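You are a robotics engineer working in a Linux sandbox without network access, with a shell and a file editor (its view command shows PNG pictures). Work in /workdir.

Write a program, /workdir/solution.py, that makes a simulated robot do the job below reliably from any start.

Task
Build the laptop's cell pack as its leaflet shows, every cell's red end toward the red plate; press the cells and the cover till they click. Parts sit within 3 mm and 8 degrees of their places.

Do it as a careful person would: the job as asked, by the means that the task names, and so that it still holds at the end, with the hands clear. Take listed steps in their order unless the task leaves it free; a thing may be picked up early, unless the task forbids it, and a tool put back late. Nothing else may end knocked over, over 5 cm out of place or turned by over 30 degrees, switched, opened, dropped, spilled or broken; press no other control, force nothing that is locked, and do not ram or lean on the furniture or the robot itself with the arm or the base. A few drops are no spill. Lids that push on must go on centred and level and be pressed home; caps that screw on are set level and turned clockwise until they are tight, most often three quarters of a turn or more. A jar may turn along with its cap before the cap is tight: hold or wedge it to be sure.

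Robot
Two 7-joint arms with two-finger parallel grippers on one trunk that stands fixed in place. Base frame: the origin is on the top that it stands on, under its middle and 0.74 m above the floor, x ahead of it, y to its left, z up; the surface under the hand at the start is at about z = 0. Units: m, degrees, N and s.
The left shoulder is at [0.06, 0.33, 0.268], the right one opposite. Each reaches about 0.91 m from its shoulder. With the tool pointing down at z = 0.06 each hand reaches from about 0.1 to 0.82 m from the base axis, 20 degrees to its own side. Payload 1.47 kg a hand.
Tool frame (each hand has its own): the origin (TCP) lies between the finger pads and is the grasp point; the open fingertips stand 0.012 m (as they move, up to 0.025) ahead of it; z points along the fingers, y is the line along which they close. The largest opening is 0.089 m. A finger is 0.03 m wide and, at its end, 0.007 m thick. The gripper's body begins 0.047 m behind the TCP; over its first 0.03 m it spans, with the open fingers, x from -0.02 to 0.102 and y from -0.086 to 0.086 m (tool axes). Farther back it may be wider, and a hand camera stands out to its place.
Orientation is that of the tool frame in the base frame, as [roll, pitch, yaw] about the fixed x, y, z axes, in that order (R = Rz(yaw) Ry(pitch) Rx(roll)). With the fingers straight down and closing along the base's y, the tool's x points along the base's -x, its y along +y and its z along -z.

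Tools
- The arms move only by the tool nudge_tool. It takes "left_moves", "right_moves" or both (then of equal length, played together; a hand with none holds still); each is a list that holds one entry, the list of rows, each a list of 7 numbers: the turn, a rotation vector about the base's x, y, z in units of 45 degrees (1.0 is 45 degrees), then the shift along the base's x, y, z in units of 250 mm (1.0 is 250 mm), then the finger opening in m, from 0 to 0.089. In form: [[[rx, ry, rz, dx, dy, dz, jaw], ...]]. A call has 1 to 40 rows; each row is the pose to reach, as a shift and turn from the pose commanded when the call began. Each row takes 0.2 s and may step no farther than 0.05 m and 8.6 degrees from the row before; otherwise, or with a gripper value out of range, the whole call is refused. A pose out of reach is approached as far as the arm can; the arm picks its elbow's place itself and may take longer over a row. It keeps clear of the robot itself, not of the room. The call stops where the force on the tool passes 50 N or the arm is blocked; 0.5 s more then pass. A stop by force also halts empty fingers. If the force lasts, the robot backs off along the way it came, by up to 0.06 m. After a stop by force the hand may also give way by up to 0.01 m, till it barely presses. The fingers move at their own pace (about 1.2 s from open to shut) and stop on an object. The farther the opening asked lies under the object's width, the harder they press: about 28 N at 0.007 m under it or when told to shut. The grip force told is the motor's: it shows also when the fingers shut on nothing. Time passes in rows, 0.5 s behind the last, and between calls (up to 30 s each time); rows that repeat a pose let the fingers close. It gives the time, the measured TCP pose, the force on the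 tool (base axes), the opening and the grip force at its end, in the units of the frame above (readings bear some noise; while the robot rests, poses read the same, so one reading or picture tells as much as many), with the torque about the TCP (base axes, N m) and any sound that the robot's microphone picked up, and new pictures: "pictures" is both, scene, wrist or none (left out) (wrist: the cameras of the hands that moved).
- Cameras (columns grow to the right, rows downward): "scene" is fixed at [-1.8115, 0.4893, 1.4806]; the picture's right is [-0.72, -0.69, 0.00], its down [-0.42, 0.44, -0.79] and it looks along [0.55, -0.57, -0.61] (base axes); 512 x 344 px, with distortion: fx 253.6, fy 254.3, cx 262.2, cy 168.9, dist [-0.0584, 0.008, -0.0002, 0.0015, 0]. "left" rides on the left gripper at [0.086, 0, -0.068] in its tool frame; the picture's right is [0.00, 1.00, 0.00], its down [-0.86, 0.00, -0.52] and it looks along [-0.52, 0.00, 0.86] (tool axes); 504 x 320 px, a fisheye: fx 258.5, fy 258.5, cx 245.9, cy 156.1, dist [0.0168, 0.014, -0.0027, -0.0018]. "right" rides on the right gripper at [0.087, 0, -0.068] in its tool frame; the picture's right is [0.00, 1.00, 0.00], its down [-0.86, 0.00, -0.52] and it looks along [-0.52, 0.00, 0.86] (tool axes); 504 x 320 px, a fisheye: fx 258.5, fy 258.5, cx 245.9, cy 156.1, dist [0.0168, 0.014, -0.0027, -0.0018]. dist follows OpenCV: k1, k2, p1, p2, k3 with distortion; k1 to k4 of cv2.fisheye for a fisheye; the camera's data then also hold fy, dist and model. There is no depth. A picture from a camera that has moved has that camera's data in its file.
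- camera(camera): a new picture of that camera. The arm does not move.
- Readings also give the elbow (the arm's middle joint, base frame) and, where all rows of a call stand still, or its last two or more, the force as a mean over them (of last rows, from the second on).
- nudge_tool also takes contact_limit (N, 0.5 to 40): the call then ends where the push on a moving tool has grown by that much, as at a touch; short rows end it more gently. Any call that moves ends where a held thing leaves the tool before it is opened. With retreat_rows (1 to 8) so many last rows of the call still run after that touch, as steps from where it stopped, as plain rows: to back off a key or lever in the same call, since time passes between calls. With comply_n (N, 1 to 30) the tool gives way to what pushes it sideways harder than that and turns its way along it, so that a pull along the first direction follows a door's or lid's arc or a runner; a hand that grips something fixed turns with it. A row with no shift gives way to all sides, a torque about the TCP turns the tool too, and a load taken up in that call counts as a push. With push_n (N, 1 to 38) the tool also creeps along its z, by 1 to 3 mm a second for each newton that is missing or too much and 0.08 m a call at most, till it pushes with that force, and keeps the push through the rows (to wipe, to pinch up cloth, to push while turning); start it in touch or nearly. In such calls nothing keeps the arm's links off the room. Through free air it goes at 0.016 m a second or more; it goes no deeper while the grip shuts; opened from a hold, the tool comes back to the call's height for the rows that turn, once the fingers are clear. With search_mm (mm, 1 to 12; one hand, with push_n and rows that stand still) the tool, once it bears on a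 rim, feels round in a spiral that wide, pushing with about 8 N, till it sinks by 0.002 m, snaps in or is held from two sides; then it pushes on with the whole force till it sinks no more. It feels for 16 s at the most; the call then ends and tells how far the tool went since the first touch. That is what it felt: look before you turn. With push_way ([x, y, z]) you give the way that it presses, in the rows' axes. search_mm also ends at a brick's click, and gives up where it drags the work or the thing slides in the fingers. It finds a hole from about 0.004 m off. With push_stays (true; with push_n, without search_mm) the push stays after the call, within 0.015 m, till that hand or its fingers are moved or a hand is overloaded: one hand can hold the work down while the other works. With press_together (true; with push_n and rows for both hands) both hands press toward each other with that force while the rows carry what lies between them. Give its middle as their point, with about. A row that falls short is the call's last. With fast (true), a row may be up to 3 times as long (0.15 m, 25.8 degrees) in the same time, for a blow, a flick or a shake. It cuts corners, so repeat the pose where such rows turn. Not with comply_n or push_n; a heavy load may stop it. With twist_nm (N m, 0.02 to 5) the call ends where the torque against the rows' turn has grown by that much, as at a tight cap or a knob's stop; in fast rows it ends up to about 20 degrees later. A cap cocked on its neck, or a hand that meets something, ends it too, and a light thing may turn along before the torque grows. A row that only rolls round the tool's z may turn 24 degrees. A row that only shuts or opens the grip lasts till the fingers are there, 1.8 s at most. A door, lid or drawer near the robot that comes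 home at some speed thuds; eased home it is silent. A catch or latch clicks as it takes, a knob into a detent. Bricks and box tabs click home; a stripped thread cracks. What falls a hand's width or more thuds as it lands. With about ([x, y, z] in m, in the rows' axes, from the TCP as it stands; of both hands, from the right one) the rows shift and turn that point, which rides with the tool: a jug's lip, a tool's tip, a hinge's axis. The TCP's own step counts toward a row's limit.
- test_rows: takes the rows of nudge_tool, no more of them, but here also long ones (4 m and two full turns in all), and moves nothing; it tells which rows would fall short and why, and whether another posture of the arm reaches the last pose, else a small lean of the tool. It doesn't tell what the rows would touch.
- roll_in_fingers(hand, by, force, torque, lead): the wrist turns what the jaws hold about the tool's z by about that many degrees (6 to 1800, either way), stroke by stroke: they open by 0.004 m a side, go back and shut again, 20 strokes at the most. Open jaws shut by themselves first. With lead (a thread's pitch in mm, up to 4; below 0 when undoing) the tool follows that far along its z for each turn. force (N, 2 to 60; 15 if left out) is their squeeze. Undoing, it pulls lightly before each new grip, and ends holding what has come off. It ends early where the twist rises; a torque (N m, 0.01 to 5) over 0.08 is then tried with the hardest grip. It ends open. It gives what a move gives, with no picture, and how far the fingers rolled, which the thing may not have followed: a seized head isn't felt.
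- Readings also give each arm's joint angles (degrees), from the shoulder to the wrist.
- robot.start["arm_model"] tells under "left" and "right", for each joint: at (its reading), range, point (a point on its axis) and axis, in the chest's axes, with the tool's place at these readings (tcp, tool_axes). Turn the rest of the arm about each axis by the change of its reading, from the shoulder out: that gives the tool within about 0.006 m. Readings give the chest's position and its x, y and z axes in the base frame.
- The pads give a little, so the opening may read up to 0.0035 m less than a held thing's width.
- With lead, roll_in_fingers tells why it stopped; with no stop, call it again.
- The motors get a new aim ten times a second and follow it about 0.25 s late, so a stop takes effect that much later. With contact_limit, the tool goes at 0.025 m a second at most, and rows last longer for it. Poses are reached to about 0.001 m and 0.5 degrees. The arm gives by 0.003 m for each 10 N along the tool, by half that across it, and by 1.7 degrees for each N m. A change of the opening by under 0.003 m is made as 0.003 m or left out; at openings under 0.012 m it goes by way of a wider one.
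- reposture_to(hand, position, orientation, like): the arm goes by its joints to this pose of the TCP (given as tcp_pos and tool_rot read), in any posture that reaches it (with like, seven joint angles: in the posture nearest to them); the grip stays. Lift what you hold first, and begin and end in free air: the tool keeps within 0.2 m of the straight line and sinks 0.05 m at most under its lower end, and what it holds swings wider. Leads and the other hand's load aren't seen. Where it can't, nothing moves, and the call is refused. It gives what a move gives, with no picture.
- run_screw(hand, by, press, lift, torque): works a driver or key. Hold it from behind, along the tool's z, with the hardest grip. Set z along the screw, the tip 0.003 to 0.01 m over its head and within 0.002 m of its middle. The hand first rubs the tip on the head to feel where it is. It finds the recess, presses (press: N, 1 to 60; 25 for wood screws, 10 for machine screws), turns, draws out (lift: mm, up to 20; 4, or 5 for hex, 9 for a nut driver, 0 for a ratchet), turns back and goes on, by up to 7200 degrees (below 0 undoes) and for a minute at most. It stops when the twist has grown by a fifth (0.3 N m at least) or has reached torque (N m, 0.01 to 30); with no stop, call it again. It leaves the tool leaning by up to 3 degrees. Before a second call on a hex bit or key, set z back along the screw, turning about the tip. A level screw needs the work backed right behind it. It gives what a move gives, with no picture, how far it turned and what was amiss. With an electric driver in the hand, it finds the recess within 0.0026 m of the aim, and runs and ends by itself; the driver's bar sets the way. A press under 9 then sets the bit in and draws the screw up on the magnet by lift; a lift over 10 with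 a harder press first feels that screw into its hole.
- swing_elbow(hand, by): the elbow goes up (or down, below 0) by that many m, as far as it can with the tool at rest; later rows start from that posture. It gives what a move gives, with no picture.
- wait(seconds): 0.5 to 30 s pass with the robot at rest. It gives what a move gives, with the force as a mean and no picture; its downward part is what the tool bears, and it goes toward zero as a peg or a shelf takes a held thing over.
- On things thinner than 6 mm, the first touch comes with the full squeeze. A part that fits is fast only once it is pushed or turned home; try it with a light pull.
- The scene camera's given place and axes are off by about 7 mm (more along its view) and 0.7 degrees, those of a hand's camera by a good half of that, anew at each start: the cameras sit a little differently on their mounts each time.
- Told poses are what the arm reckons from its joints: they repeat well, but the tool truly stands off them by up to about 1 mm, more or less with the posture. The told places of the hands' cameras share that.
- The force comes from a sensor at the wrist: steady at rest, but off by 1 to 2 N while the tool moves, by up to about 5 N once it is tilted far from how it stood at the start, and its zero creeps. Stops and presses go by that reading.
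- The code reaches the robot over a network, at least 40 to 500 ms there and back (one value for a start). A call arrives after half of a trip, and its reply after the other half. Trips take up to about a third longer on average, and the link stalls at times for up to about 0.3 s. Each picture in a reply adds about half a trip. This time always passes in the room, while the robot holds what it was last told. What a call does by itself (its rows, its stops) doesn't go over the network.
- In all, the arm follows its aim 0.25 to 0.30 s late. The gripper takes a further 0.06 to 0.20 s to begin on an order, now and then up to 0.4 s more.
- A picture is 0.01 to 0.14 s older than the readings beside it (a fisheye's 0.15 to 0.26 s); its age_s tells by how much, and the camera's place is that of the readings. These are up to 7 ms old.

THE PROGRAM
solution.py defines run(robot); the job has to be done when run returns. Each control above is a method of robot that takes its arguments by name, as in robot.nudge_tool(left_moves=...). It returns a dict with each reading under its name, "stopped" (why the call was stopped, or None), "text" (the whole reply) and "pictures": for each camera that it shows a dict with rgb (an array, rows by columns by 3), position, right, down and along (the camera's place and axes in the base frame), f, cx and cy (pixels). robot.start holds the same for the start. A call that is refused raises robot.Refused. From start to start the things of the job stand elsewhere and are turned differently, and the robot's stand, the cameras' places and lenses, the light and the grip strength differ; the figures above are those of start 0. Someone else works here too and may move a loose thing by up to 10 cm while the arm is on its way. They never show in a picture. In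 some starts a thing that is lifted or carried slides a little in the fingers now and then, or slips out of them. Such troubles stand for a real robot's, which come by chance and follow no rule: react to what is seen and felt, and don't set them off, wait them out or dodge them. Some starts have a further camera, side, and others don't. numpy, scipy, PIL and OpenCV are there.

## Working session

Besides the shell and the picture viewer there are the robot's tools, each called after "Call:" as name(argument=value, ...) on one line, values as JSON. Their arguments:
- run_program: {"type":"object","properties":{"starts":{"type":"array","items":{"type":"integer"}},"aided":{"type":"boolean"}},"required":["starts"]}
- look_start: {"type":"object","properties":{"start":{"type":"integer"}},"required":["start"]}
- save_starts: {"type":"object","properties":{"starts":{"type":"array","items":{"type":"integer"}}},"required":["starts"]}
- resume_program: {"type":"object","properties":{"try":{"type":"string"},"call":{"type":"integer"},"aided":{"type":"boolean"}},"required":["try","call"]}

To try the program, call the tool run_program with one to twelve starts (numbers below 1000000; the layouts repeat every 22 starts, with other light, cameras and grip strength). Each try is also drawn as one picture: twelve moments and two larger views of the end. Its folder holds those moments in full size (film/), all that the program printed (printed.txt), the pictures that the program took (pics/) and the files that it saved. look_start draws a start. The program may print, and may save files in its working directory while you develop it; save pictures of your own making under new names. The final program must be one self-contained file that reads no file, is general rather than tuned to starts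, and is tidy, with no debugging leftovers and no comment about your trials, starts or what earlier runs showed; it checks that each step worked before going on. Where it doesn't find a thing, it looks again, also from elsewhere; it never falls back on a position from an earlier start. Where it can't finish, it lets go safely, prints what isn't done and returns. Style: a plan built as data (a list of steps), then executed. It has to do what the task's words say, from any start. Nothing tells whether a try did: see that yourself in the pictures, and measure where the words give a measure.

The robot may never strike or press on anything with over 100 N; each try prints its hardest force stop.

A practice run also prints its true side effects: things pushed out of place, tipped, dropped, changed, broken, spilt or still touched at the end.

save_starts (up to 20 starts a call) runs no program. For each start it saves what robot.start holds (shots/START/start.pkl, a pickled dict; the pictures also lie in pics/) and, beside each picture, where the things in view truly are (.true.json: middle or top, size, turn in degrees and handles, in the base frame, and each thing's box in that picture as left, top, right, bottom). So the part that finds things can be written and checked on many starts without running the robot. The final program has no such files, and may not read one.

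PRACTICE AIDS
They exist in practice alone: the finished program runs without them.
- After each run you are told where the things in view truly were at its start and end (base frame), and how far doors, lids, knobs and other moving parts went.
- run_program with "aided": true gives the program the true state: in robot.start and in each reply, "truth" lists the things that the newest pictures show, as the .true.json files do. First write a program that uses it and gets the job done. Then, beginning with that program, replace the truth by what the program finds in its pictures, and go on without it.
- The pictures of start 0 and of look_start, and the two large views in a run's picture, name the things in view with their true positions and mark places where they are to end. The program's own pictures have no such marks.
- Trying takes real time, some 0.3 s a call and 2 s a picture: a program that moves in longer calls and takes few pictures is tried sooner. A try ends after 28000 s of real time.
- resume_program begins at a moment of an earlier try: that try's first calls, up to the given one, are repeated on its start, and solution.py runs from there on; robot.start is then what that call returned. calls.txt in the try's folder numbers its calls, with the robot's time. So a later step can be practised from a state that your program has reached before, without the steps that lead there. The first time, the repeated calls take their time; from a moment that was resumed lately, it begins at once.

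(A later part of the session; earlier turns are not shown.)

View /workdir/tmp/m.png

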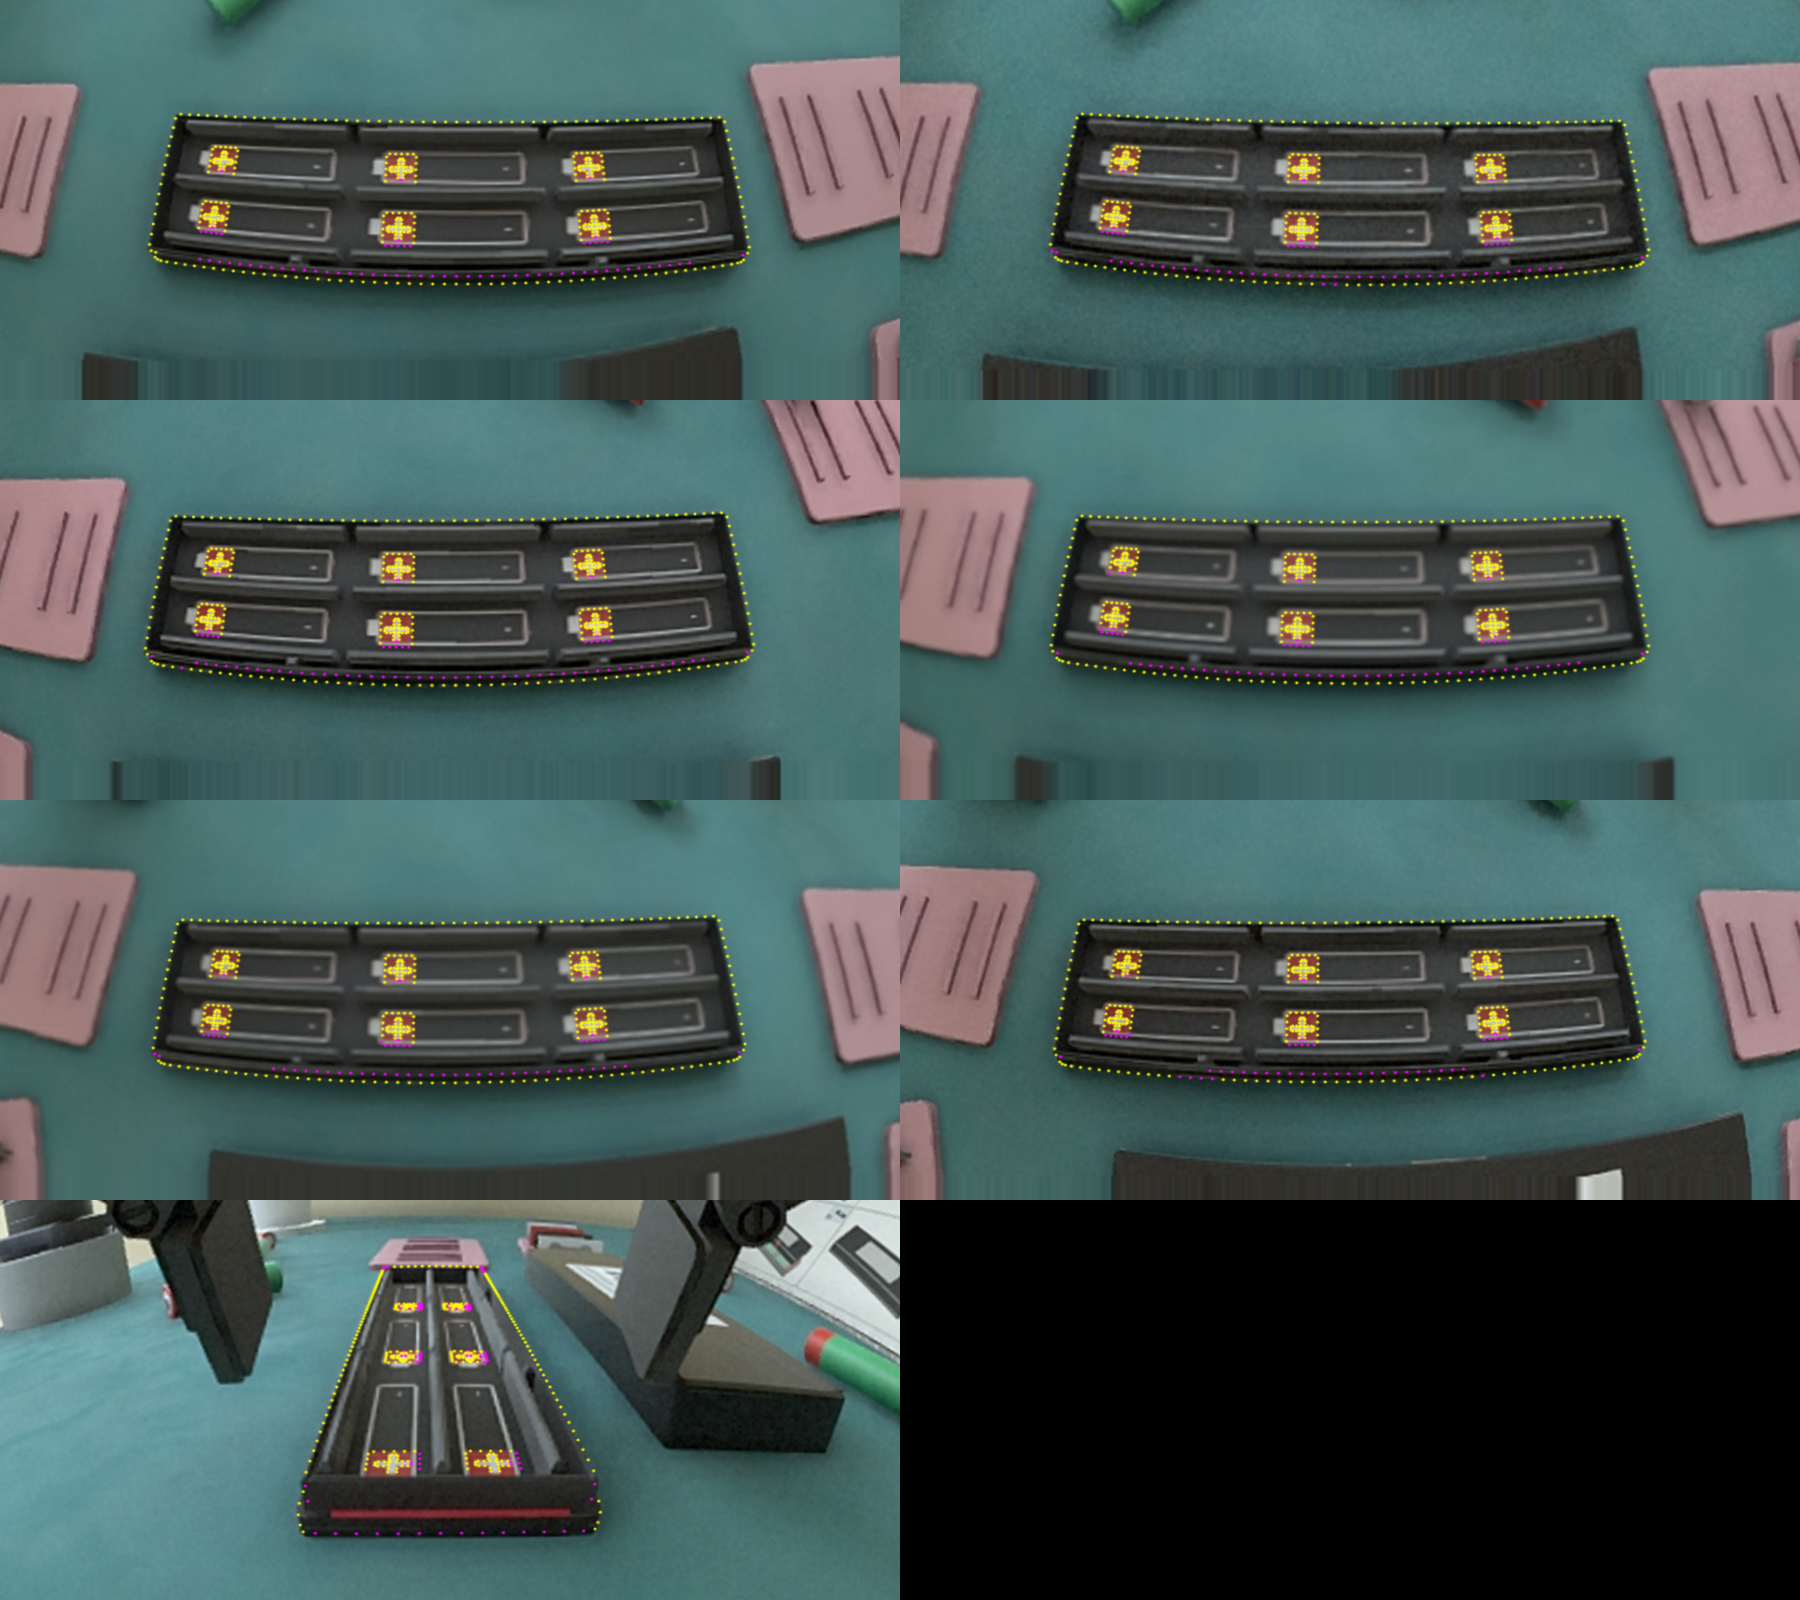

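```bash
cd /workdir && ls -la . src tools dev tmp && cat tools/build.sh && cat src/a_geometry.py src/b_arms.py
```

```text
.:
total 48
drwxr-xr-x 10 agent agent 4096 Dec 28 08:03 .
drwxr-xr-x 22 root  root  4096 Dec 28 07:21 ..
drwxr-xr-x  2 agent agent 4096 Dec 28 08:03 dev
drwxr-xr-x  2 agent agent 4096 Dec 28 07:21 pics
drwxr-xr-x 15 agent agent 4096 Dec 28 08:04 runs
drwxr-xr-x 26 agent agent 4096 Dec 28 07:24 shots
-rw-r--r--  1 agent agent 7517 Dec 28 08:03 solution.py
drwxr-xr-x  2 agent agent 4096 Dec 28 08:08 src
drwxr-xr-x  3 agent agent 4096 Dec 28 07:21 start0
drwxr-xr-x  2 agent agent 4096 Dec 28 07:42 tmp
drwxr-xr-x  2 agent agent 4096 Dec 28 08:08 tools

dev:
total 72
drwxr-xr-x  2 agent agent  4096 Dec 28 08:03 .
drwxr-xr-x 10 agent agent  4096 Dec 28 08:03 ..
-rw-r--r--  1 agent agent  1982 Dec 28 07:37 base0.py
-rw-r--r--  1 agent agent  1029 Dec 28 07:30 base1.py
-rw-r--r--  1 agent agent  1475 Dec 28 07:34 cam0.py
-rw-r--r--  1 agent agent   788 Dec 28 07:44 exp1.py
-rw-r--r--  1 agent agent  1772 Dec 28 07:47 exp2.py
-rw-r--r--  1 agent agent   679 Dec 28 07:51 exp3.py
-rw-r--r--  1 agent agent  1217 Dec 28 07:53 exp4.py
-rw-r--r--  1 agent agent  1288 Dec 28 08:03 exp5.py
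-rw-r--r--  1 agent agent   992 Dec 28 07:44 exp_common.py
-rw-r--r--  1 agent agent  3218 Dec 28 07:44 kin0.py
-rw-r--r--  1 agent agent 21988 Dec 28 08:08 lib.py

src:
total 36
drwxr-xr-x  2 agent agent  4096 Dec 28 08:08 .
drwxr-xr-x 10 agent agent  4096 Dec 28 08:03 ..
-rw-r--r--  1 agent agent  2517 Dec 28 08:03 a_geometry.py
-rw-r--r--  1 agent agent  6508 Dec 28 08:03 b_arms.py
-rw-r--r--  1 agent agent 10952 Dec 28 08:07 d_vision.py
-rw-r--r--  1 agent agent  2011 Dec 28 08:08 e_shapes.py

tmp:
total 73448
drwxr-xr-x  2 agent agent     4096 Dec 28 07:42 .
drwxr-xr-x 10 agent agent     4096 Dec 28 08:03 ..
-rw-r--r--  1 agent agent 35074420 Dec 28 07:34 cal.pkl
-rw-r--r--  1 agent agent    30847 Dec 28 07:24 dump.txt
-rw-r--r--  1 agent agent  2681557 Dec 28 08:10 m.png
-rw-r--r--  1 agent agent  2422948 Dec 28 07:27 m2.png
-rw-r--r--  1 agent agent     2410 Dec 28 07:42 truth0.pkl
-rw-r--r--  1 agent agent     2411 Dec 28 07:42 truth1.pkl
-rw-r--r--  1 agent agent     2415 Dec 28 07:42 truth10.pkl
-rw-r--r--  1 agent agent     2416 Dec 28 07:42 truth11.pkl
-rw-r--r--  1 agent agent     2442 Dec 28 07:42 truth12.pkl
-rw-r--r--  1 agent agent     2344 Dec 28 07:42 truth13.pkl
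-rw-r--r--  1 agent agent     2435 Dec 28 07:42 truth14.pkl
-rw-r--r--  1 agent agent     2416 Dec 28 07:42 truth15.pkl
-rw-r--r--  1 agent agent     2357 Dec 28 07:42 truth16.pkl
-rw-r--r--  1 agent agent     2426 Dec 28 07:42 truth17.pkl
-rw-r--r--  1 agent agent     2411 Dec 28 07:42 truth18.pkl
-rw-r--r--  1 agent agent     2422 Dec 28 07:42 truth19.pkl
-rw-r--r--  1 agent agent     2418 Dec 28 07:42 truth2.pkl
-rw-r--r--  1 agent agent     2406 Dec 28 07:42 truth20.pkl
-rw-r--r--  1 agent agent     2378 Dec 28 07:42 truth21.pkl
-rw-r--r--  1 agent agent     2383 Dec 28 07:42 truth22.pkl
-rw-r--r--  1 agent agent     2419 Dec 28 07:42 truth23.pkl
-rw-r--r--  1 agent agent     2434 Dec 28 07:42 truth3.pkl
-rw-r--r--  1 agent agent     2374 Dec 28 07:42 truth4.pkl
-rw-r--r--  1 agent agent     2396 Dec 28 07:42 truth5.pkl
-rw-r--r--  1 agent agent     2375 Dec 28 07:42 truth6.pkl
-rw-r--r--  1 agent agent     2423 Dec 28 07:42 truth7.pkl
-rw-r--r--  1 agent agent     2425 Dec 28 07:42 truth8.pkl
-rw-r--r--  1 agent agent     2411 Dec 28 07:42 truth9.pkl
-rw-r--r--  1 agent agent 34883663 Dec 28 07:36 views.pkl

tools:
total 92
drwxr-xr-x  2 agent agent 4096 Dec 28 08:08 .
drwxr-xr-x 10 agent agent 4096 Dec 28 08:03 ..
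-rwxr-xr-x  1 agent agent  250 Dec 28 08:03 build.sh
-rw-r--r--  1 agent agent  393 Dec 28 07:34 c0.py
-rw-r--r--  1 agent agent 2582 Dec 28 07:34 c1.py
-rw-r--r--  1 agent agent 1485 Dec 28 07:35 c2.py
-rw-r--r--  1 agent agent 1263 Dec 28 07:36 c3.py
-rw-r--r--  1 agent agent  553 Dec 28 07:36 c4.py
-rw-r--r--  1 agent agent 1556 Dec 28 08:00 col0.py
-rw-r--r--  1 agent agent  599 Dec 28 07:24 dump.py
-rw-r--r--  1 agent agent  356 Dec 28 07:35 f0.py
-rw-r--r--  1 agent agent  753 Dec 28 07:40 g0.py
-rw-r--r--  1 agent agent 1174 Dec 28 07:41 g1.py
-rw-r--r--  1 agent agent 1222 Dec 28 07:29 k0.py
-rw-r--r--  1 agent agent  377 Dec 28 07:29 k1.py
-rw-r--r--  1 agent agent  790 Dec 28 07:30 k2.py
-rw-r--r--  1 agent agent 1000 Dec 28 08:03 k3.py
-rw-r--r--  1 agent agent 1596 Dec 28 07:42 lay.py
-rw-r--r--  1 agent agent  897 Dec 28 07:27 mont.py
-rw-r--r--  1 agent agent 1040 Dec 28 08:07 v0.py
-rw-r--r--  1 agent agent  924 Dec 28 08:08 v1.py
-rw-r--r--  1 agent agent 1962 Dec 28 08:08 v2.py
-rw-r--r--  1 agent agent 1517 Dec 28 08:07 vis.py
#!/bin/bash
# build.sh [dev]: joins src/*.py into lib.py (for tools) and solution.py
cd /workdir
cat src/*.py > dev/lib.py
if [ "$1" = dev ]; then cat dev/lib.py dev/hook.py $2 > solution.py; elif [ "$1" = final ]; then cp dev/lib.py solution.py; fi
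"""Builds the laptop's cell pack: contact plates, guard board, six cells, cover.

Poses are 4 x 4 matrices in the base frame; lengths are in m, angles in degrees, joint angles in radians.
"""
from dataclasses import dataclass, field
from itertools import product

import cv2
import numpy as np
from scipy.spatial import ConvexHull
from scipy.spatial.transform import Rotation

MM = 1e-3


class Trouble(Exception):
    """A step did not go as it should; it may be tried again."""


# ---------------------------------------------------------------- geometry

def pose(x=0.0, y=0.0, z=0.0, yaw=0.0, pitch=0.0, roll=0.0):
    matrix = np.eye(4)
    matrix[:3, :3] = turn_z(np.radians(yaw)) @ turn_y(np.radians(pitch)) @ turn_x(np.radians(roll))
    matrix[:3, 3] = x, y, z
    return matrix


def turn_about(axis, angle):
    """Rotation matrices about the x, y or z axis (0, 1, 2) for any array of angles in radians."""
    i, j = (axis + 1) % 3, (axis + 2) % 3
    matrix = np.zeros(np.shape(angle) + (3, 3))
    matrix[..., axis, axis] = 1.0
    matrix[..., i, i] = matrix[..., j, j] = np.cos(angle)
    matrix[..., j, i] = np.sin(angle)
    matrix[..., i, j] = -matrix[..., j, i]
    return matrix


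def turn_x(angle):
    return turn_about(0, angle)


def turn_y(angle):
    return turn_about(1, angle)


def turn_z(angle):
    return turn_about(2, angle)


def small_move(step):
    """The pose for three shifts in mm and a rotation vector in degrees."""
    matrix = np.eye(4)
    matrix[:3, :3] = cv2.Rodrigues(np.radians(np.asarray(step[3:], float)))[0]
    matrix[:3, 3] = np.asarray(step[:3]) * MM
    return matrix


def inverse(matrix):
    return np.linalg.inv(matrix)


def carried(matrix, points):
    return points @ matrix[:3, :3].T + matrix[:3, 3]


def raised(matrix, height):
    return pose(z=height) @ matrix


def heading(matrix):
    return np.degrees(np.arctan2(matrix[1, 0], matrix[0, 0]))


def difference(start, end):
    """The shift and the rotation vector (radians), in base axes, that lead from one pose to another."""
    return end[:3, 3] - start[:3, 3], Rotation.from_matrix(end[:3, :3] @ start[:3, :3].T).as_rotvec()


def distance(first, second):
    return np.linalg.norm(first[:3, 3] - second[:3, 3])


def unit(vectors):
    return vectors / np.maximum(np.linalg.norm(vectors, axis=-1, keepdims=True), 1e-12)


def box(xs, ys, zs):
    """The corners of a box whose bounds are given in mm."""
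    return np.array(list(product(xs, ys, zs)), float) * MM


DOWN = pose(pitch=180)


# ---------------------------------------------------------------- the arms' model

SIDES = {'left': 1.0, 'right': -1.0}
UPPER_ARM = np.array([0.0525, 0.0, 0.293])
FOREARM = np.array([-0.0775, 0.0, 0.3425])
HAND = np.array([-0.076, 0.0, 0.2468])
FLANGE = np.diag([-1.0, -1.0, 1.0])
LIMITS = np.radians([[-175, 175], [-116, 118], [-175, 175], [-3, 181], [-175, 175], [-95, 178], [-175, 175]])
FULL_GAP = 0.089

# Balls that cover the right arm, mirrored for the left: link (0 to 4, 5 is the tool), middle, radius.
ARM_BALLS = np.array([
    (0, 0, 0.075, 0, 0.06), (0, 0, 0.075, 0.06, 0.055), (0, 0, 0.035, 0.12, 0.058), (0, 0, 0, 0.17, 0.05),
    (1, 0, 0, 0.22, 0.05), (1, 0.02, -0.005, 0.27, 0.055), (1, 0.0525, 0, 0.3, 0.056),
    (2, 0, -0.075, -0.005, 0.06), (2, -0.045, -0.07, 0.045, 0.058), (2, -0.07, -0.035, 0.1, 0.055),
    (2, -0.0775, 0, 0.15, 0.046), (2, -0.0775, 0, 0.2, 0.044),
    (3, 0, -0.02, -0.095, 0.048), (3, 0, -0.05, -0.05, 0.04), (3, 0, -0.055, 0, 0.044),
    (4, 0, 0, 0, 0.052), (4, -0.04, 0, 0, 0.05), (4, -0.076, 0, -0.015, 0.046), (4, -0.076, 0, 0.045, 0.044),
    (5, 0, 0, -0.145, 0.042), (5, 0, 0.015, -0.11, 0.038), (5, 0, -0.015, -0.11, 0.038),
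    (5, 0, 0.018, -0.075, 0.035), (5, 0, -0.018, -0.075, 0.035),
    (5, 0.088, 0, -0.082, 0.028), (5, 0.058, 0, -0.115, 0.026), (5, -0.04, 0, -0.1, 0.024)])
FIRST_FOREARM_BALL, FIRST_WRIST_BALL, FIRST_HAND_BALL = 7, 12, 19


def shoulder(side):
    return np.array([0.06, 0.33 * SIDES[side], 0.268])


def joint_signs(side):
    return np.where(np.arange(7) % 2, 1.0, -SIDES[side])


def fingertip(gap):
    """How far the fingertips stand ahead of the TCP."""
    return np.interp(gap, [0.02, 0.04, 0.06, 0.075, FULL_GAP], [0.0245, 0.0236, 0.0205, 0.0175, 0.0135])


def links(side, joints):
    """Origins and axes of the five outer links and of the tool, for any array of postures."""
    q = np.moveaxis(joints * joint_signs(side), -1, 0)
    axes = [turn_z(q[0]) @ turn_y(q[1])]
    for k in range(2, 7):
        axes.append(axes[-1] @ (turn_y(q[k]) if k % 2 else turn_z(q[k])))
    axes[5] = axes[5] @ FLANGE
    elbow = shoulder(side) + axes[1] @ UPPER_ARM
    wrist = elbow + axes[2] @ FOREARM
    root = np.broadcast_to(shoulder(side), elbow.shape)
    return np.stack([root, root, elbow, wrist, wrist, wrist + axes[4] @ HAND], -2), np.stack(axes, -3)


def tool_pose(side, joints):
    origins, axes = links(side, joints)
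    matrix = np.eye(4)
    matrix[:3, :3], matrix[:3, 3] = axes[5], origins[5]
    return matrix


def jacobian(side, joints):
    """The tool's motion for each joint's; its turns are weighted as at a lever of 0.25 m."""
    origins, axes = links(side, joints)
    upright = np.broadcast_to([0.0, 0.0, 1.0], origins[..., 0, :].shape)
    turns = np.stack([upright] + [axes[..., k, :, 1 + k % 2] for k in range(6)], -2) * joint_signs(side)[:, None]
    levers = origins[..., 5:, :] - origins[..., [0, 0, 1, 2, 3, 4, 5], :]
    return np.swapaxes(np.concatenate([np.cross(turns, levers), 0.25 * turns], -1), -1, -2)


def postures(side, tool):
    """All postures that put the tool at this pose, in small steps of the last joint."""
    q7 = np.radians(np.arange(-174.0, 174.1, 2.0))
    wrist_axes = tool[:3, :3] @ FLANGE @ turn_z(-q7)
    reach = tool[:3, 3] - wrist_axes @ HAND - shoulder(side)
    upper, fore = np.linalg.norm(UPPER_ARM), np.linalg.norm(FOREARM)
    found = []
    with np.errstate(invalid='ignore', divide='ignore'):
        bend = np.arccos(((reach ** 2).sum(1) - upper ** 2 - fore ** 2) / (2 * upper * fore))
        q4 = np.arctan2(UPPER_ARM[0], UPPER_ARM[2]) - np.arctan2(FOREARM[0], FOREARM[2]) + bend
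        in_forearm = turn_y(-q4) @ UPPER_ARM + FOREARM
        in_wrist = np.einsum('nij,ni->nj', wrist_axes, reach)
        spread = np.arccos(in_forearm[:, 2] / np.hypot(in_wrist[:, 0], in_wrist[:, 2]))
        for wrist_way, lean in product((1, -1), (1, -1)):
            q6 = (np.arctan2(-in_wrist[:, 0], in_wrist[:, 2]) + wrist_way * spread + np.pi) % (2 * np.pi) - np.pi
            between = np.einsum('nij,nj->ni', turn_y(q6), in_wrist) / in_forearm[:, :1]
            q5 = np.arctan2(-between[:, 1], between[:, 0])
            axes = wrist_axes @ turn_y(-q6) @ turn_z(-q5) @ turn_y(-q4)
            q1 = np.arctan2(lean * axes[:, 1, 2], lean * axes[:, 0, 2])
            q3 = np.arctan2(lean * axes[:, 2, 1], -lean * axes[:, 2, 0])
            found.append(np.stack([q1, lean * np.arccos(axes[:, 2, 2]), q3, q4, q5, q6, q7], 1))
        joints = np.vstack(found) * joint_signs(side)
        return joints[limit_margin(joints) > 0]


def limit_margin(joints):
    return np.degrees(np.minimum(joints - LIMITS[:, 0], LIMITS[:, 1] - joints).min(-1))


def follow(side, joints, shift):
    """The postures that these pass through when the tool is shifted in a straight line with the least motion."""
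    count = int(np.ceil(np.linalg.norm(shift) / 0.015)) or 1
    step = np.r_[shift, 0, 0, 0] / count
    way = [joints]
    for _ in range(count):
        halfway = way[-1] + 0.5 * np.linalg.pinv(jacobian(side, way[-1])) @ step
        way.append(way[-1] + np.linalg.pinv(jacobian(side, halfway)) @ step)
    return np.stack(way, -2)


def arm_balls(side, joints, gap=FULL_GAP, load=()):
    """Middles and radii of the balls that cover an arm, its fingers and its load (balls in the tool's frame)."""
    tip, knuckle = fingertip(gap), 0.033 + 0.39 * gap
    extra = [ball for way in (1, -1) for ball in ((0, way * knuckle, tip - 0.072, 0.022),
                                                  (0, way * (gap / 2 + 0.008), tip - 0.042, 0.018),
                                                  (0, way * gap / 2, tip - 0.016, 0.016))]
    table = np.vstack([ARM_BALLS, np.insert(np.array(extra + list(load)), 0, 5, axis=1)])
    link = table[:, 0].astype(int)
    table[link < 5, 2] *= -SIDES[side]
    origins, axes = links(side, joints)
    return origins[..., link, :] + np.einsum('...bij,bj->...bi', axes[..., link, :, :], table[:, 1:4]), table[:, 4]


def ball_gaps(first, first_radii, second, second_radii):
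    """For each of the first balls, the gap to the nearest of the second."""
    apart = np.linalg.norm(first[..., :, None, :] - second[..., None, :, :], axis=-1)
    return (apart - second_radii).min(-1) - first_radii


def post_gaps(middles, radii, post):
    x, y, top, radius = post
    return np.sqrt((middles[..., 0] - x) ** 2 + (middles[..., 1] - y) ** 2
                   + np.maximum(middles[..., 2] - top, 0) ** 2) - radius - radii
```

```bash
cd /workdir && cat src/d_vision.py src/e_shapes.py tools/vis.py
```

```text
# ---------------------------------------------------------------- pictures

TABLE_COLOUR = np.array([48.0, 90.0, 90.0], np.float32)
CAMERA_MOUNT = pose(0.0865, 0, -0.0685, pitch=-31.13) @ pose(yaw=90)

# For each paint: the mix of red, green and blue in which it stands out, and the least step that counts as an edge.
PAINTS = {'green': ((0, 1, -1), 10), 'red': ((1, -1.2, 0), 18), 'pink': ((1, -1, 0), 18),
          'white': ((0.1, 0.5, 0.4), 22), 'black': ((-0.33, -0.33, -0.33), 14), 'case': ((0.75, -0.5, -0.5), 7)}


def ramp(values, low, high):
    return np.clip((values - low) / (high - low), 0, 1)


def sample(image, pixels):
    pixels = pixels.astype(np.float32)
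    return cv2.remap(image, pixels[..., 0], pixels[..., 1], cv2.INTER_LINEAR, borderMode=cv2.BORDER_REPLICATE)


class View:
    """A picture of a hand's camera, its colours balanced by the table's."""

    def __init__(self, picture, tool, mount, covers=()):
        self.tool, self.mount = tool, mount
        self.covers = list(covers)
        self.focal = np.array([picture['f'], picture['fy']])
        self.centre = np.array([picture['cx'], picture['cy']])
        self.lens = np.r_[1.0, picture['dist']]
        rgb = picture['rgb'].astype(np.float32)
        red, green, blue = cv2.split(cv2.GaussianBlur(rgb, (0, 0), 1.5))
        table = (green > 1.3 * red) & (blue > 1.25 * red) & (blue > 0.8 * green) & (green > 25)
        self.rgb = rgb * (TABLE_COLOUR / np.median(rgb[table], 0) if table.sum() > 500 else 1.0)
        self.size = np.array(rgb.shape[1::-1])

    @property
    def camera(self):
        return self.tool @ self.mount

    def pixels(self, points, camera=None):
        seen = carried(inverse(self.camera if camera is None else camera), points)
        off_axis = np.maximum(np.hypot(seen[..., 0], seen[..., 1]), 1e-9)
        angle = np.minimum(np.arctan2(off_axis, seen[..., 2]), 1.45)
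        scale = angle * np.polyval(self.lens[::-1], angle ** 2) / off_axis
        return self.centre + self.focal * seen[..., :2] * scale[..., None]

    def shows(self, points, border=6):
        """Which points lie in the picture with nothing of the robot in front of them."""
        pixels = self.pixels(points)
        shown = ((pixels > border) & (pixels < self.size - border)).all(-1)
        shown &= np.linalg.norm(pixels - self.centre, axis=-1) < 0.55 * self.size[0]
        for shape, place in self.covers:
            shown[shown] = ~shape.hides(place, self.camera[:3, 3], points[shown])
        return shown

    def paint(self, name):
        return self.rgb @ np.float32(PAINTS[name][0])

    def classes(self):
        """How much each pixel looks like each of the job's colours, from 0 to 1."""
        red, green, blue = cv2.split(np.log(cv2.GaussianBlur(self.rgb, (0, 0), 0.7) + 3))
        warm, cold, light = red - green, blue - green, green - np.log(TABLE_COLOUR[1])
        grey = ramp(abs(warm), 0.32, 0.18) * ramp(abs(cold + 0.04), 0.3, 0.2)
        return {'table': ramp(warm, -0.25, -0.42) * ramp(cold, -0.28, -0.16),
                'green': ramp(warm, -0.15, -0.4) * ramp(cold, -0.16, -0.3),
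                'red': ramp(warm - cold, 0.45, 0.75) * ramp(warm, 0.25, 0.5),
                'pink': ramp(warm, 0.15, 0.28) * ramp(warm - cold, 0.6, 0.45) * ramp(cold, -0.08, 0.0),
                'white': grey * ramp(light, 0.15, 0.45),
                'dark': ramp(warm, -0.42, -0.25) * ramp(light, 0.0, -0.35)}


# ---------------------------------------------------------------- shapes, and fitting them to pictures

class Solid:
    """A convex body. With a paint, its outline is looked for; without one, it only hides what lies behind it."""

    def __init__(self, corners, paint=None, spacing=2.5 * MM):
        hull = ConvexHull(corners)
        self.corners, self.paint, self.faces = corners, paint, hull.equations
        self.planes = np.unique(hull.equations.round(9), axis=0)
        points, directions, faces = [], [], []
        for face, k in product(range(len(hull.simplices)) if paint else (), range(3)):
            other = hull.neighbors[face, k]
            if face < other and not np.allclose(self.faces[face], self.faces[other], atol=1e-7):
                start, end = corners[np.delete(hull.simplices[face], k)]
                length = np.linalg.norm(end - start)
                count = int(np.ceil(length / spacing)) if length > 0.3 * MM else 0
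                for share in (np.arange(count) + 0.5) / max(count, 1):
                    points.append(start + share * (end - start))
                    directions.append((end - start) / length)
                    faces.append((face, other))
        self.points, self.directions, self.sides = np.array(points), np.array(directions), np.array(faces)

    def outline(self, eye):
        """Points on the outline as seen from the eye, the outline's direction there and the way out of it."""
        facing = (self.faces[:, :3] @ eye + self.faces[:, 3] > 0)[self.sides]
        on = facing[:, 0] != facing[:, 1]
        outward = unit(np.cross(self.directions[on], self.points[on] - eye))
        outward *= np.sign(((self.points[on] - self.corners.mean(0)) * outward).sum(1, keepdims=True))
        return self.points[on], self.directions[on], outward

    def hides(self, eye, points, grown=0.0):
        at_eye = self.planes[:, :3] @ eye + self.planes[:, 3] - grown
        at_points = points @ self.planes[:, :3].T + self.planes[:, 3] - grown
        with np.errstate(divide='ignore', invalid='ignore'):
            crossing = at_eye / (at_eye - at_points)
        enters = np.where((at_eye > 0) & (at_points <= 0), crossing, 0.0).max(-1)
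        leaves = np.where((at_eye <= 0) & (at_points > 0), crossing, 1.0).min(-1)
        return (enters < leaves) & ~((at_eye > 0) & (at_points > 0)).any(-1)


class Shape:
    """Solids that move as one."""

    def __init__(self, *solids, margin=1.2 * MM):
        self.solids, self.margin = solids, margin

    def hides(self, place, eye, points):
        eye, points = carried(inverse(place), eye), carried(inverse(place), points)
        return np.any([solid.hides(eye, points, self.margin) for solid in self.solids], 0)

    def outline(self, eye):
        found = []
        for solid in (solid for solid in self.solids if solid.paint):
            points, directions, outward = solid.outline(eye)
            beside = points + 0.6 * MM * outward + 0.3 * MM * unit(eye - points)
            clear = np.ones(len(points), bool)
            for other in self.solids:
                if other is not solid:
                    clear &= ~other.hides(eye, points + 0.3 * MM * unit(eye - points), -0.05 * MM)
                    if other.paint in (None, solid.paint):
                        clear &= ~other.hides(eye, beside, 0.1 * MM)
            found.append((points[clear], directions[clear], outward[clear], np.full(clear.sum(), solid.paint)))
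        return [np.concatenate(column) for column in zip(*found)]


@dataclass
class Edges:
    """Outline points of a shape, and the edges that a picture has across them."""
    view: View
    points: np.ndarray
    normals: np.ndarray
    found: np.ndarray
    clear: np.ndarray
    paints: np.ndarray

    def misses(self, place, camera=None):
        return ((self.view.pixels(carried(place, self.points), camera) - self.found) * self.normals).sum(1)


def find_edges(view, shape, place, reach, covers=()):
    """Looks for edges of the right paint within so many pixels of the shape's outline."""
    eye = view.camera[:3, 3]
    points, directions, outward, paints = shape.outline(carried(inverse(place), eye))
    shown = view.shows(carried(place, points))
    for cover, cover_place in covers:
        shown &= ~cover.hides(cover_place, eye, carried(place, points))
    points, directions, outward, paints = points[shown], directions[shown], outward[shown], paints[shown]
    pixels = view.pixels(carried(place, points))
    along = unit(view.pixels(carried(place, points + MM * directions)) - pixels)
    normals = along[:, ::-1] * [1, -1]
    normals *= np.sign(((view.pixels(carried(place, points + MM * outward)) - pixels) * normals).sum(1))[:, None]
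    offsets = np.arange(-reach - 1.5, reach + 1.6, 0.5)
    across = pixels[:, None] + offsets[:, None] * normals[:, None]
    steps = np.zeros((len(points), len(offsets) - 4))
    for paint in set(paints):
        mine = paints == paint
        image = view.paint(paint)
        profile = sum(sample(image, across[mine] + k * along[mine, None]) for k in (-1.2, 0, 1.2)) / 3
        steps[mine] = (profile[:, :-4] + profile[:, 1:-3] - profile[:, 3:-1] - profile[:, 4:]) / PAINTS[paint][1]
    offsets = offsets[2:-2]
    peaks = (steps[:, 1:-1] >= steps[:, :-2]) & (steps[:, 1:-1] > steps[:, 2:])
    best = (peaks * np.maximum(steps[:, 1:-1], 0) / (1 + (offsets[1:-1] / reach) ** 2)).argmax(1) + 1
    rows = np.arange(len(points))
    before, peak, after = (steps[rows, best + k] for k in (-1, 0, 1))
    offset = offsets[best] + 0.25 * np.clip((after - before) / np.maximum(2 * peak - before - after, 1e-6), -1, 1)
    return Edges(view, points, normals, pixels + offset[:, None] * normals, peaks[rows, best - 1] & (peak > 1), paints)


def solve(misses, start, slack, scale):
    """Robust least squares. The unknowns are expected within their slack of zero; scale is an ordinary miss."""
    values, free = np.array(start, float), np.flatnonzero(slack)
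    firmness = 1 / np.asarray(slack, float)[free] ** 2
    missed = misses(values)
    slopes = np.stack([(misses(values + 0.01 * np.eye(len(values))[k]) - missed) / 0.01 for k in free], 1)
    step = np.zeros(len(free))
    for _ in range(6):
        weights = 1 / (1 + ((missed + slopes @ step) / scale) ** 2) ** 2 / max(1.0, scale) ** 2
        normal = slopes.T @ (slopes * weights[:, None]) + np.diag(firmness)
        step = -np.linalg.solve(normal, slopes.T @ (weights * missed) + firmness * values[free])
    values[free] += step
    spread = np.zeros(len(values))
    spread[free] = np.sqrt(np.diag(np.linalg.inv(normal)))
    return values, spread


@dataclass
class Fit:
    place: np.ndarray
    match: float
    count: int
    spread: np.ndarray


def fit(views, shape, guess, slack, reaches=(8, 4, 2, 2), covers=()):
    """Moves a shape from the guess till its outline lies on the pictures' edges. The slack is in mm and degrees."""
    values, slack = np.zeros(7), np.r_[slack, 0.3]
    for reach in reaches:
        edges = [find_edges(view, shape, guess @ small_move(values[:6]), reach, covers) for view in views]

        def misses(trial):
            place = guess @ small_move(trial[:6])
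            return np.concatenate([each.misses(place)[each.clear] for each in edges]) + trial[6]

        values, spread = solve(misses, values, slack, 0.5 * reach)
    count = sum(len(each.points) for each in edges)
    return Fit(guess @ small_move(values[:6]), (abs(misses(values)) < 1.0).sum() / max(count, 1), count, spread[:6])


def disc(x, radius):
    """A ring of corners about the x axis; in mm."""
    angles = np.arange(24) * np.pi / 12
    return np.stack([np.full(24, x), radius * np.cos(angles), radius * np.sin(angles)], 1) * MM


def slab(half_length, half_width, zs, corner):
    """The corners of a flat box with cut-off upright edges; in mm."""
    return np.vstack([box((-half_length, half_length), (corner - half_width, half_width - corner), zs),
                      box((corner - half_length, half_length - corner), (-half_width, half_width), zs)])


def hand_shape(gap):
    """What the fingers and the gripper's body hide, in the tool's frame."""
    tip, half = fingertip(gap) / MM, gap / MM / 2
    solids = [Solid(box((-36, 36), (-50, 50), (-60, -49)))]
    for way in (1, -1):
        solids += [Solid(box((-15, 15), (way * half, way * (half + 7)), (tip - 14, tip))),
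                   Solid(box((-15, 15), (way * half, way * (half + 12)), (tip - 45, tip - 13))),
                   Solid(np.vstack([box((-15, 15), (way * (half + 1), way * (half + 15)), (tip - 46, tip - 38)),
                                    box((-15, 15), (way * (half + 1), way * (half + 48)), (tip - 76, tip - 68))]))]
    return Shape(*solids)


def shell_shape(a=108.6, b=28.7, h=4.5, la=107.5, lb=27.2, lh=12, mx=17.45, my=-1.0, dy=11.1, dx=69, mz=2.3, sq=5.6, pl=4.2, pw=1.0, z0=0.3):
    solids = [Solid(slab(a, b, (z0, h), 1), 'case', 4 * MM), Solid(box((-la, la), (-lb, lb), (h - 0.1, lh)), 'case', 4 * MM)]
    return solids


def mark_shape(mx=17.45, my=-1.0, dy=11.1, dx=69, mz=2.3, sx=5.6, sy=5.6, pl=4.2, pw=1.0):
    solids = []
    for i, j in product((-1, 0, 1), (-1, 1)):
        middle = np.array([dx * i + mx, my + dy * j, mz]) * MM
        solids += [Solid(middle + box((-sx, sx), (-sy, sy), (-0.03, -0.02)), 'red'),
                   Solid(middle + box((-pl, pl), (-pw, pw), (-0.01, 0)), 'white', 1.5 * MM),
                   Solid(middle + box((-pw, pw), (-pl, pl), (-0.01, 0)), 'white', 1.5 * MM)]
    return solids
import sys; sys.path.insert(0,'/workdir/dev')
from lib import *
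import pickle
np.set_printoptions(precision=2,suppress=True,linewidth=170)
def tool_of(p,r):
    m=np.eye(4); m[:3,:3]=Rotation.from_euler('xyz',r,degrees=True).as_matrix(); m[:3,3]=p; return m
def he_mount(x):
    m=CAMERA_MOUNT@small_move([0,0,0,*x[3:6]]); m[:3,3]+=np.array(x[:3])*MM; return m
def draw(view,items,k=2,crop=None,g=.7,rot=True):
    im=(255*np.clip(view.rgb[...,::-1]/255,0,1)**g).astype(np.uint8)
    im=cv2.resize(im,None,fx=k,fy=k,interpolation=cv2.INTER_CUBIC); allp=[]
    for shape,place,covers in items:
        e=find_edges(view,shape,place,2,covers); px=view.pixels(carried(place,e.points)); m=e.misses(place); allp.append(px)
        for p,c,d in zip(px,e.clear,m):
            cv2.circle(im,tuple(int(round(v*16)) for v in (p+.5)*k-.5),14,(0,255,255) if c and abs(d)<1 else (255,0,255),-1,cv2.LINE_AA,4)
    if crop:
        p=np.vstack(allp); c=(p.min(0)+p.max(0))/2*k if len(p) else np.zeros(2)
        im=cv2.getRectSubPix(im,crop,(float(round(c[0])),float(round(c[1]))))
    return im[::-1,::-1].copy() if rot else im
def grid(ims,cols,f='/workdir/tmp/m.png'):
    h=max(i.shape[0] for i in ims); w=max(i.shape[1] for i in ims); M=np.zeros((-(-len(ims)//cols)*h,cols*w,3),np.uint8)
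    for k,i in enumerate(ims): M[k//cols*h:k//cols*h+i.shape[0],k%cols*w:k%cols*w+i.shape[1]]=i
    cv2.imwrite(f,M)
def label(im,t):
    cv2.putText(im,t,(3,14),0,.45,(0,0,0),3); cv2.putText(im,t,(3,14),0,.45,(255,255,255),1); return im
```

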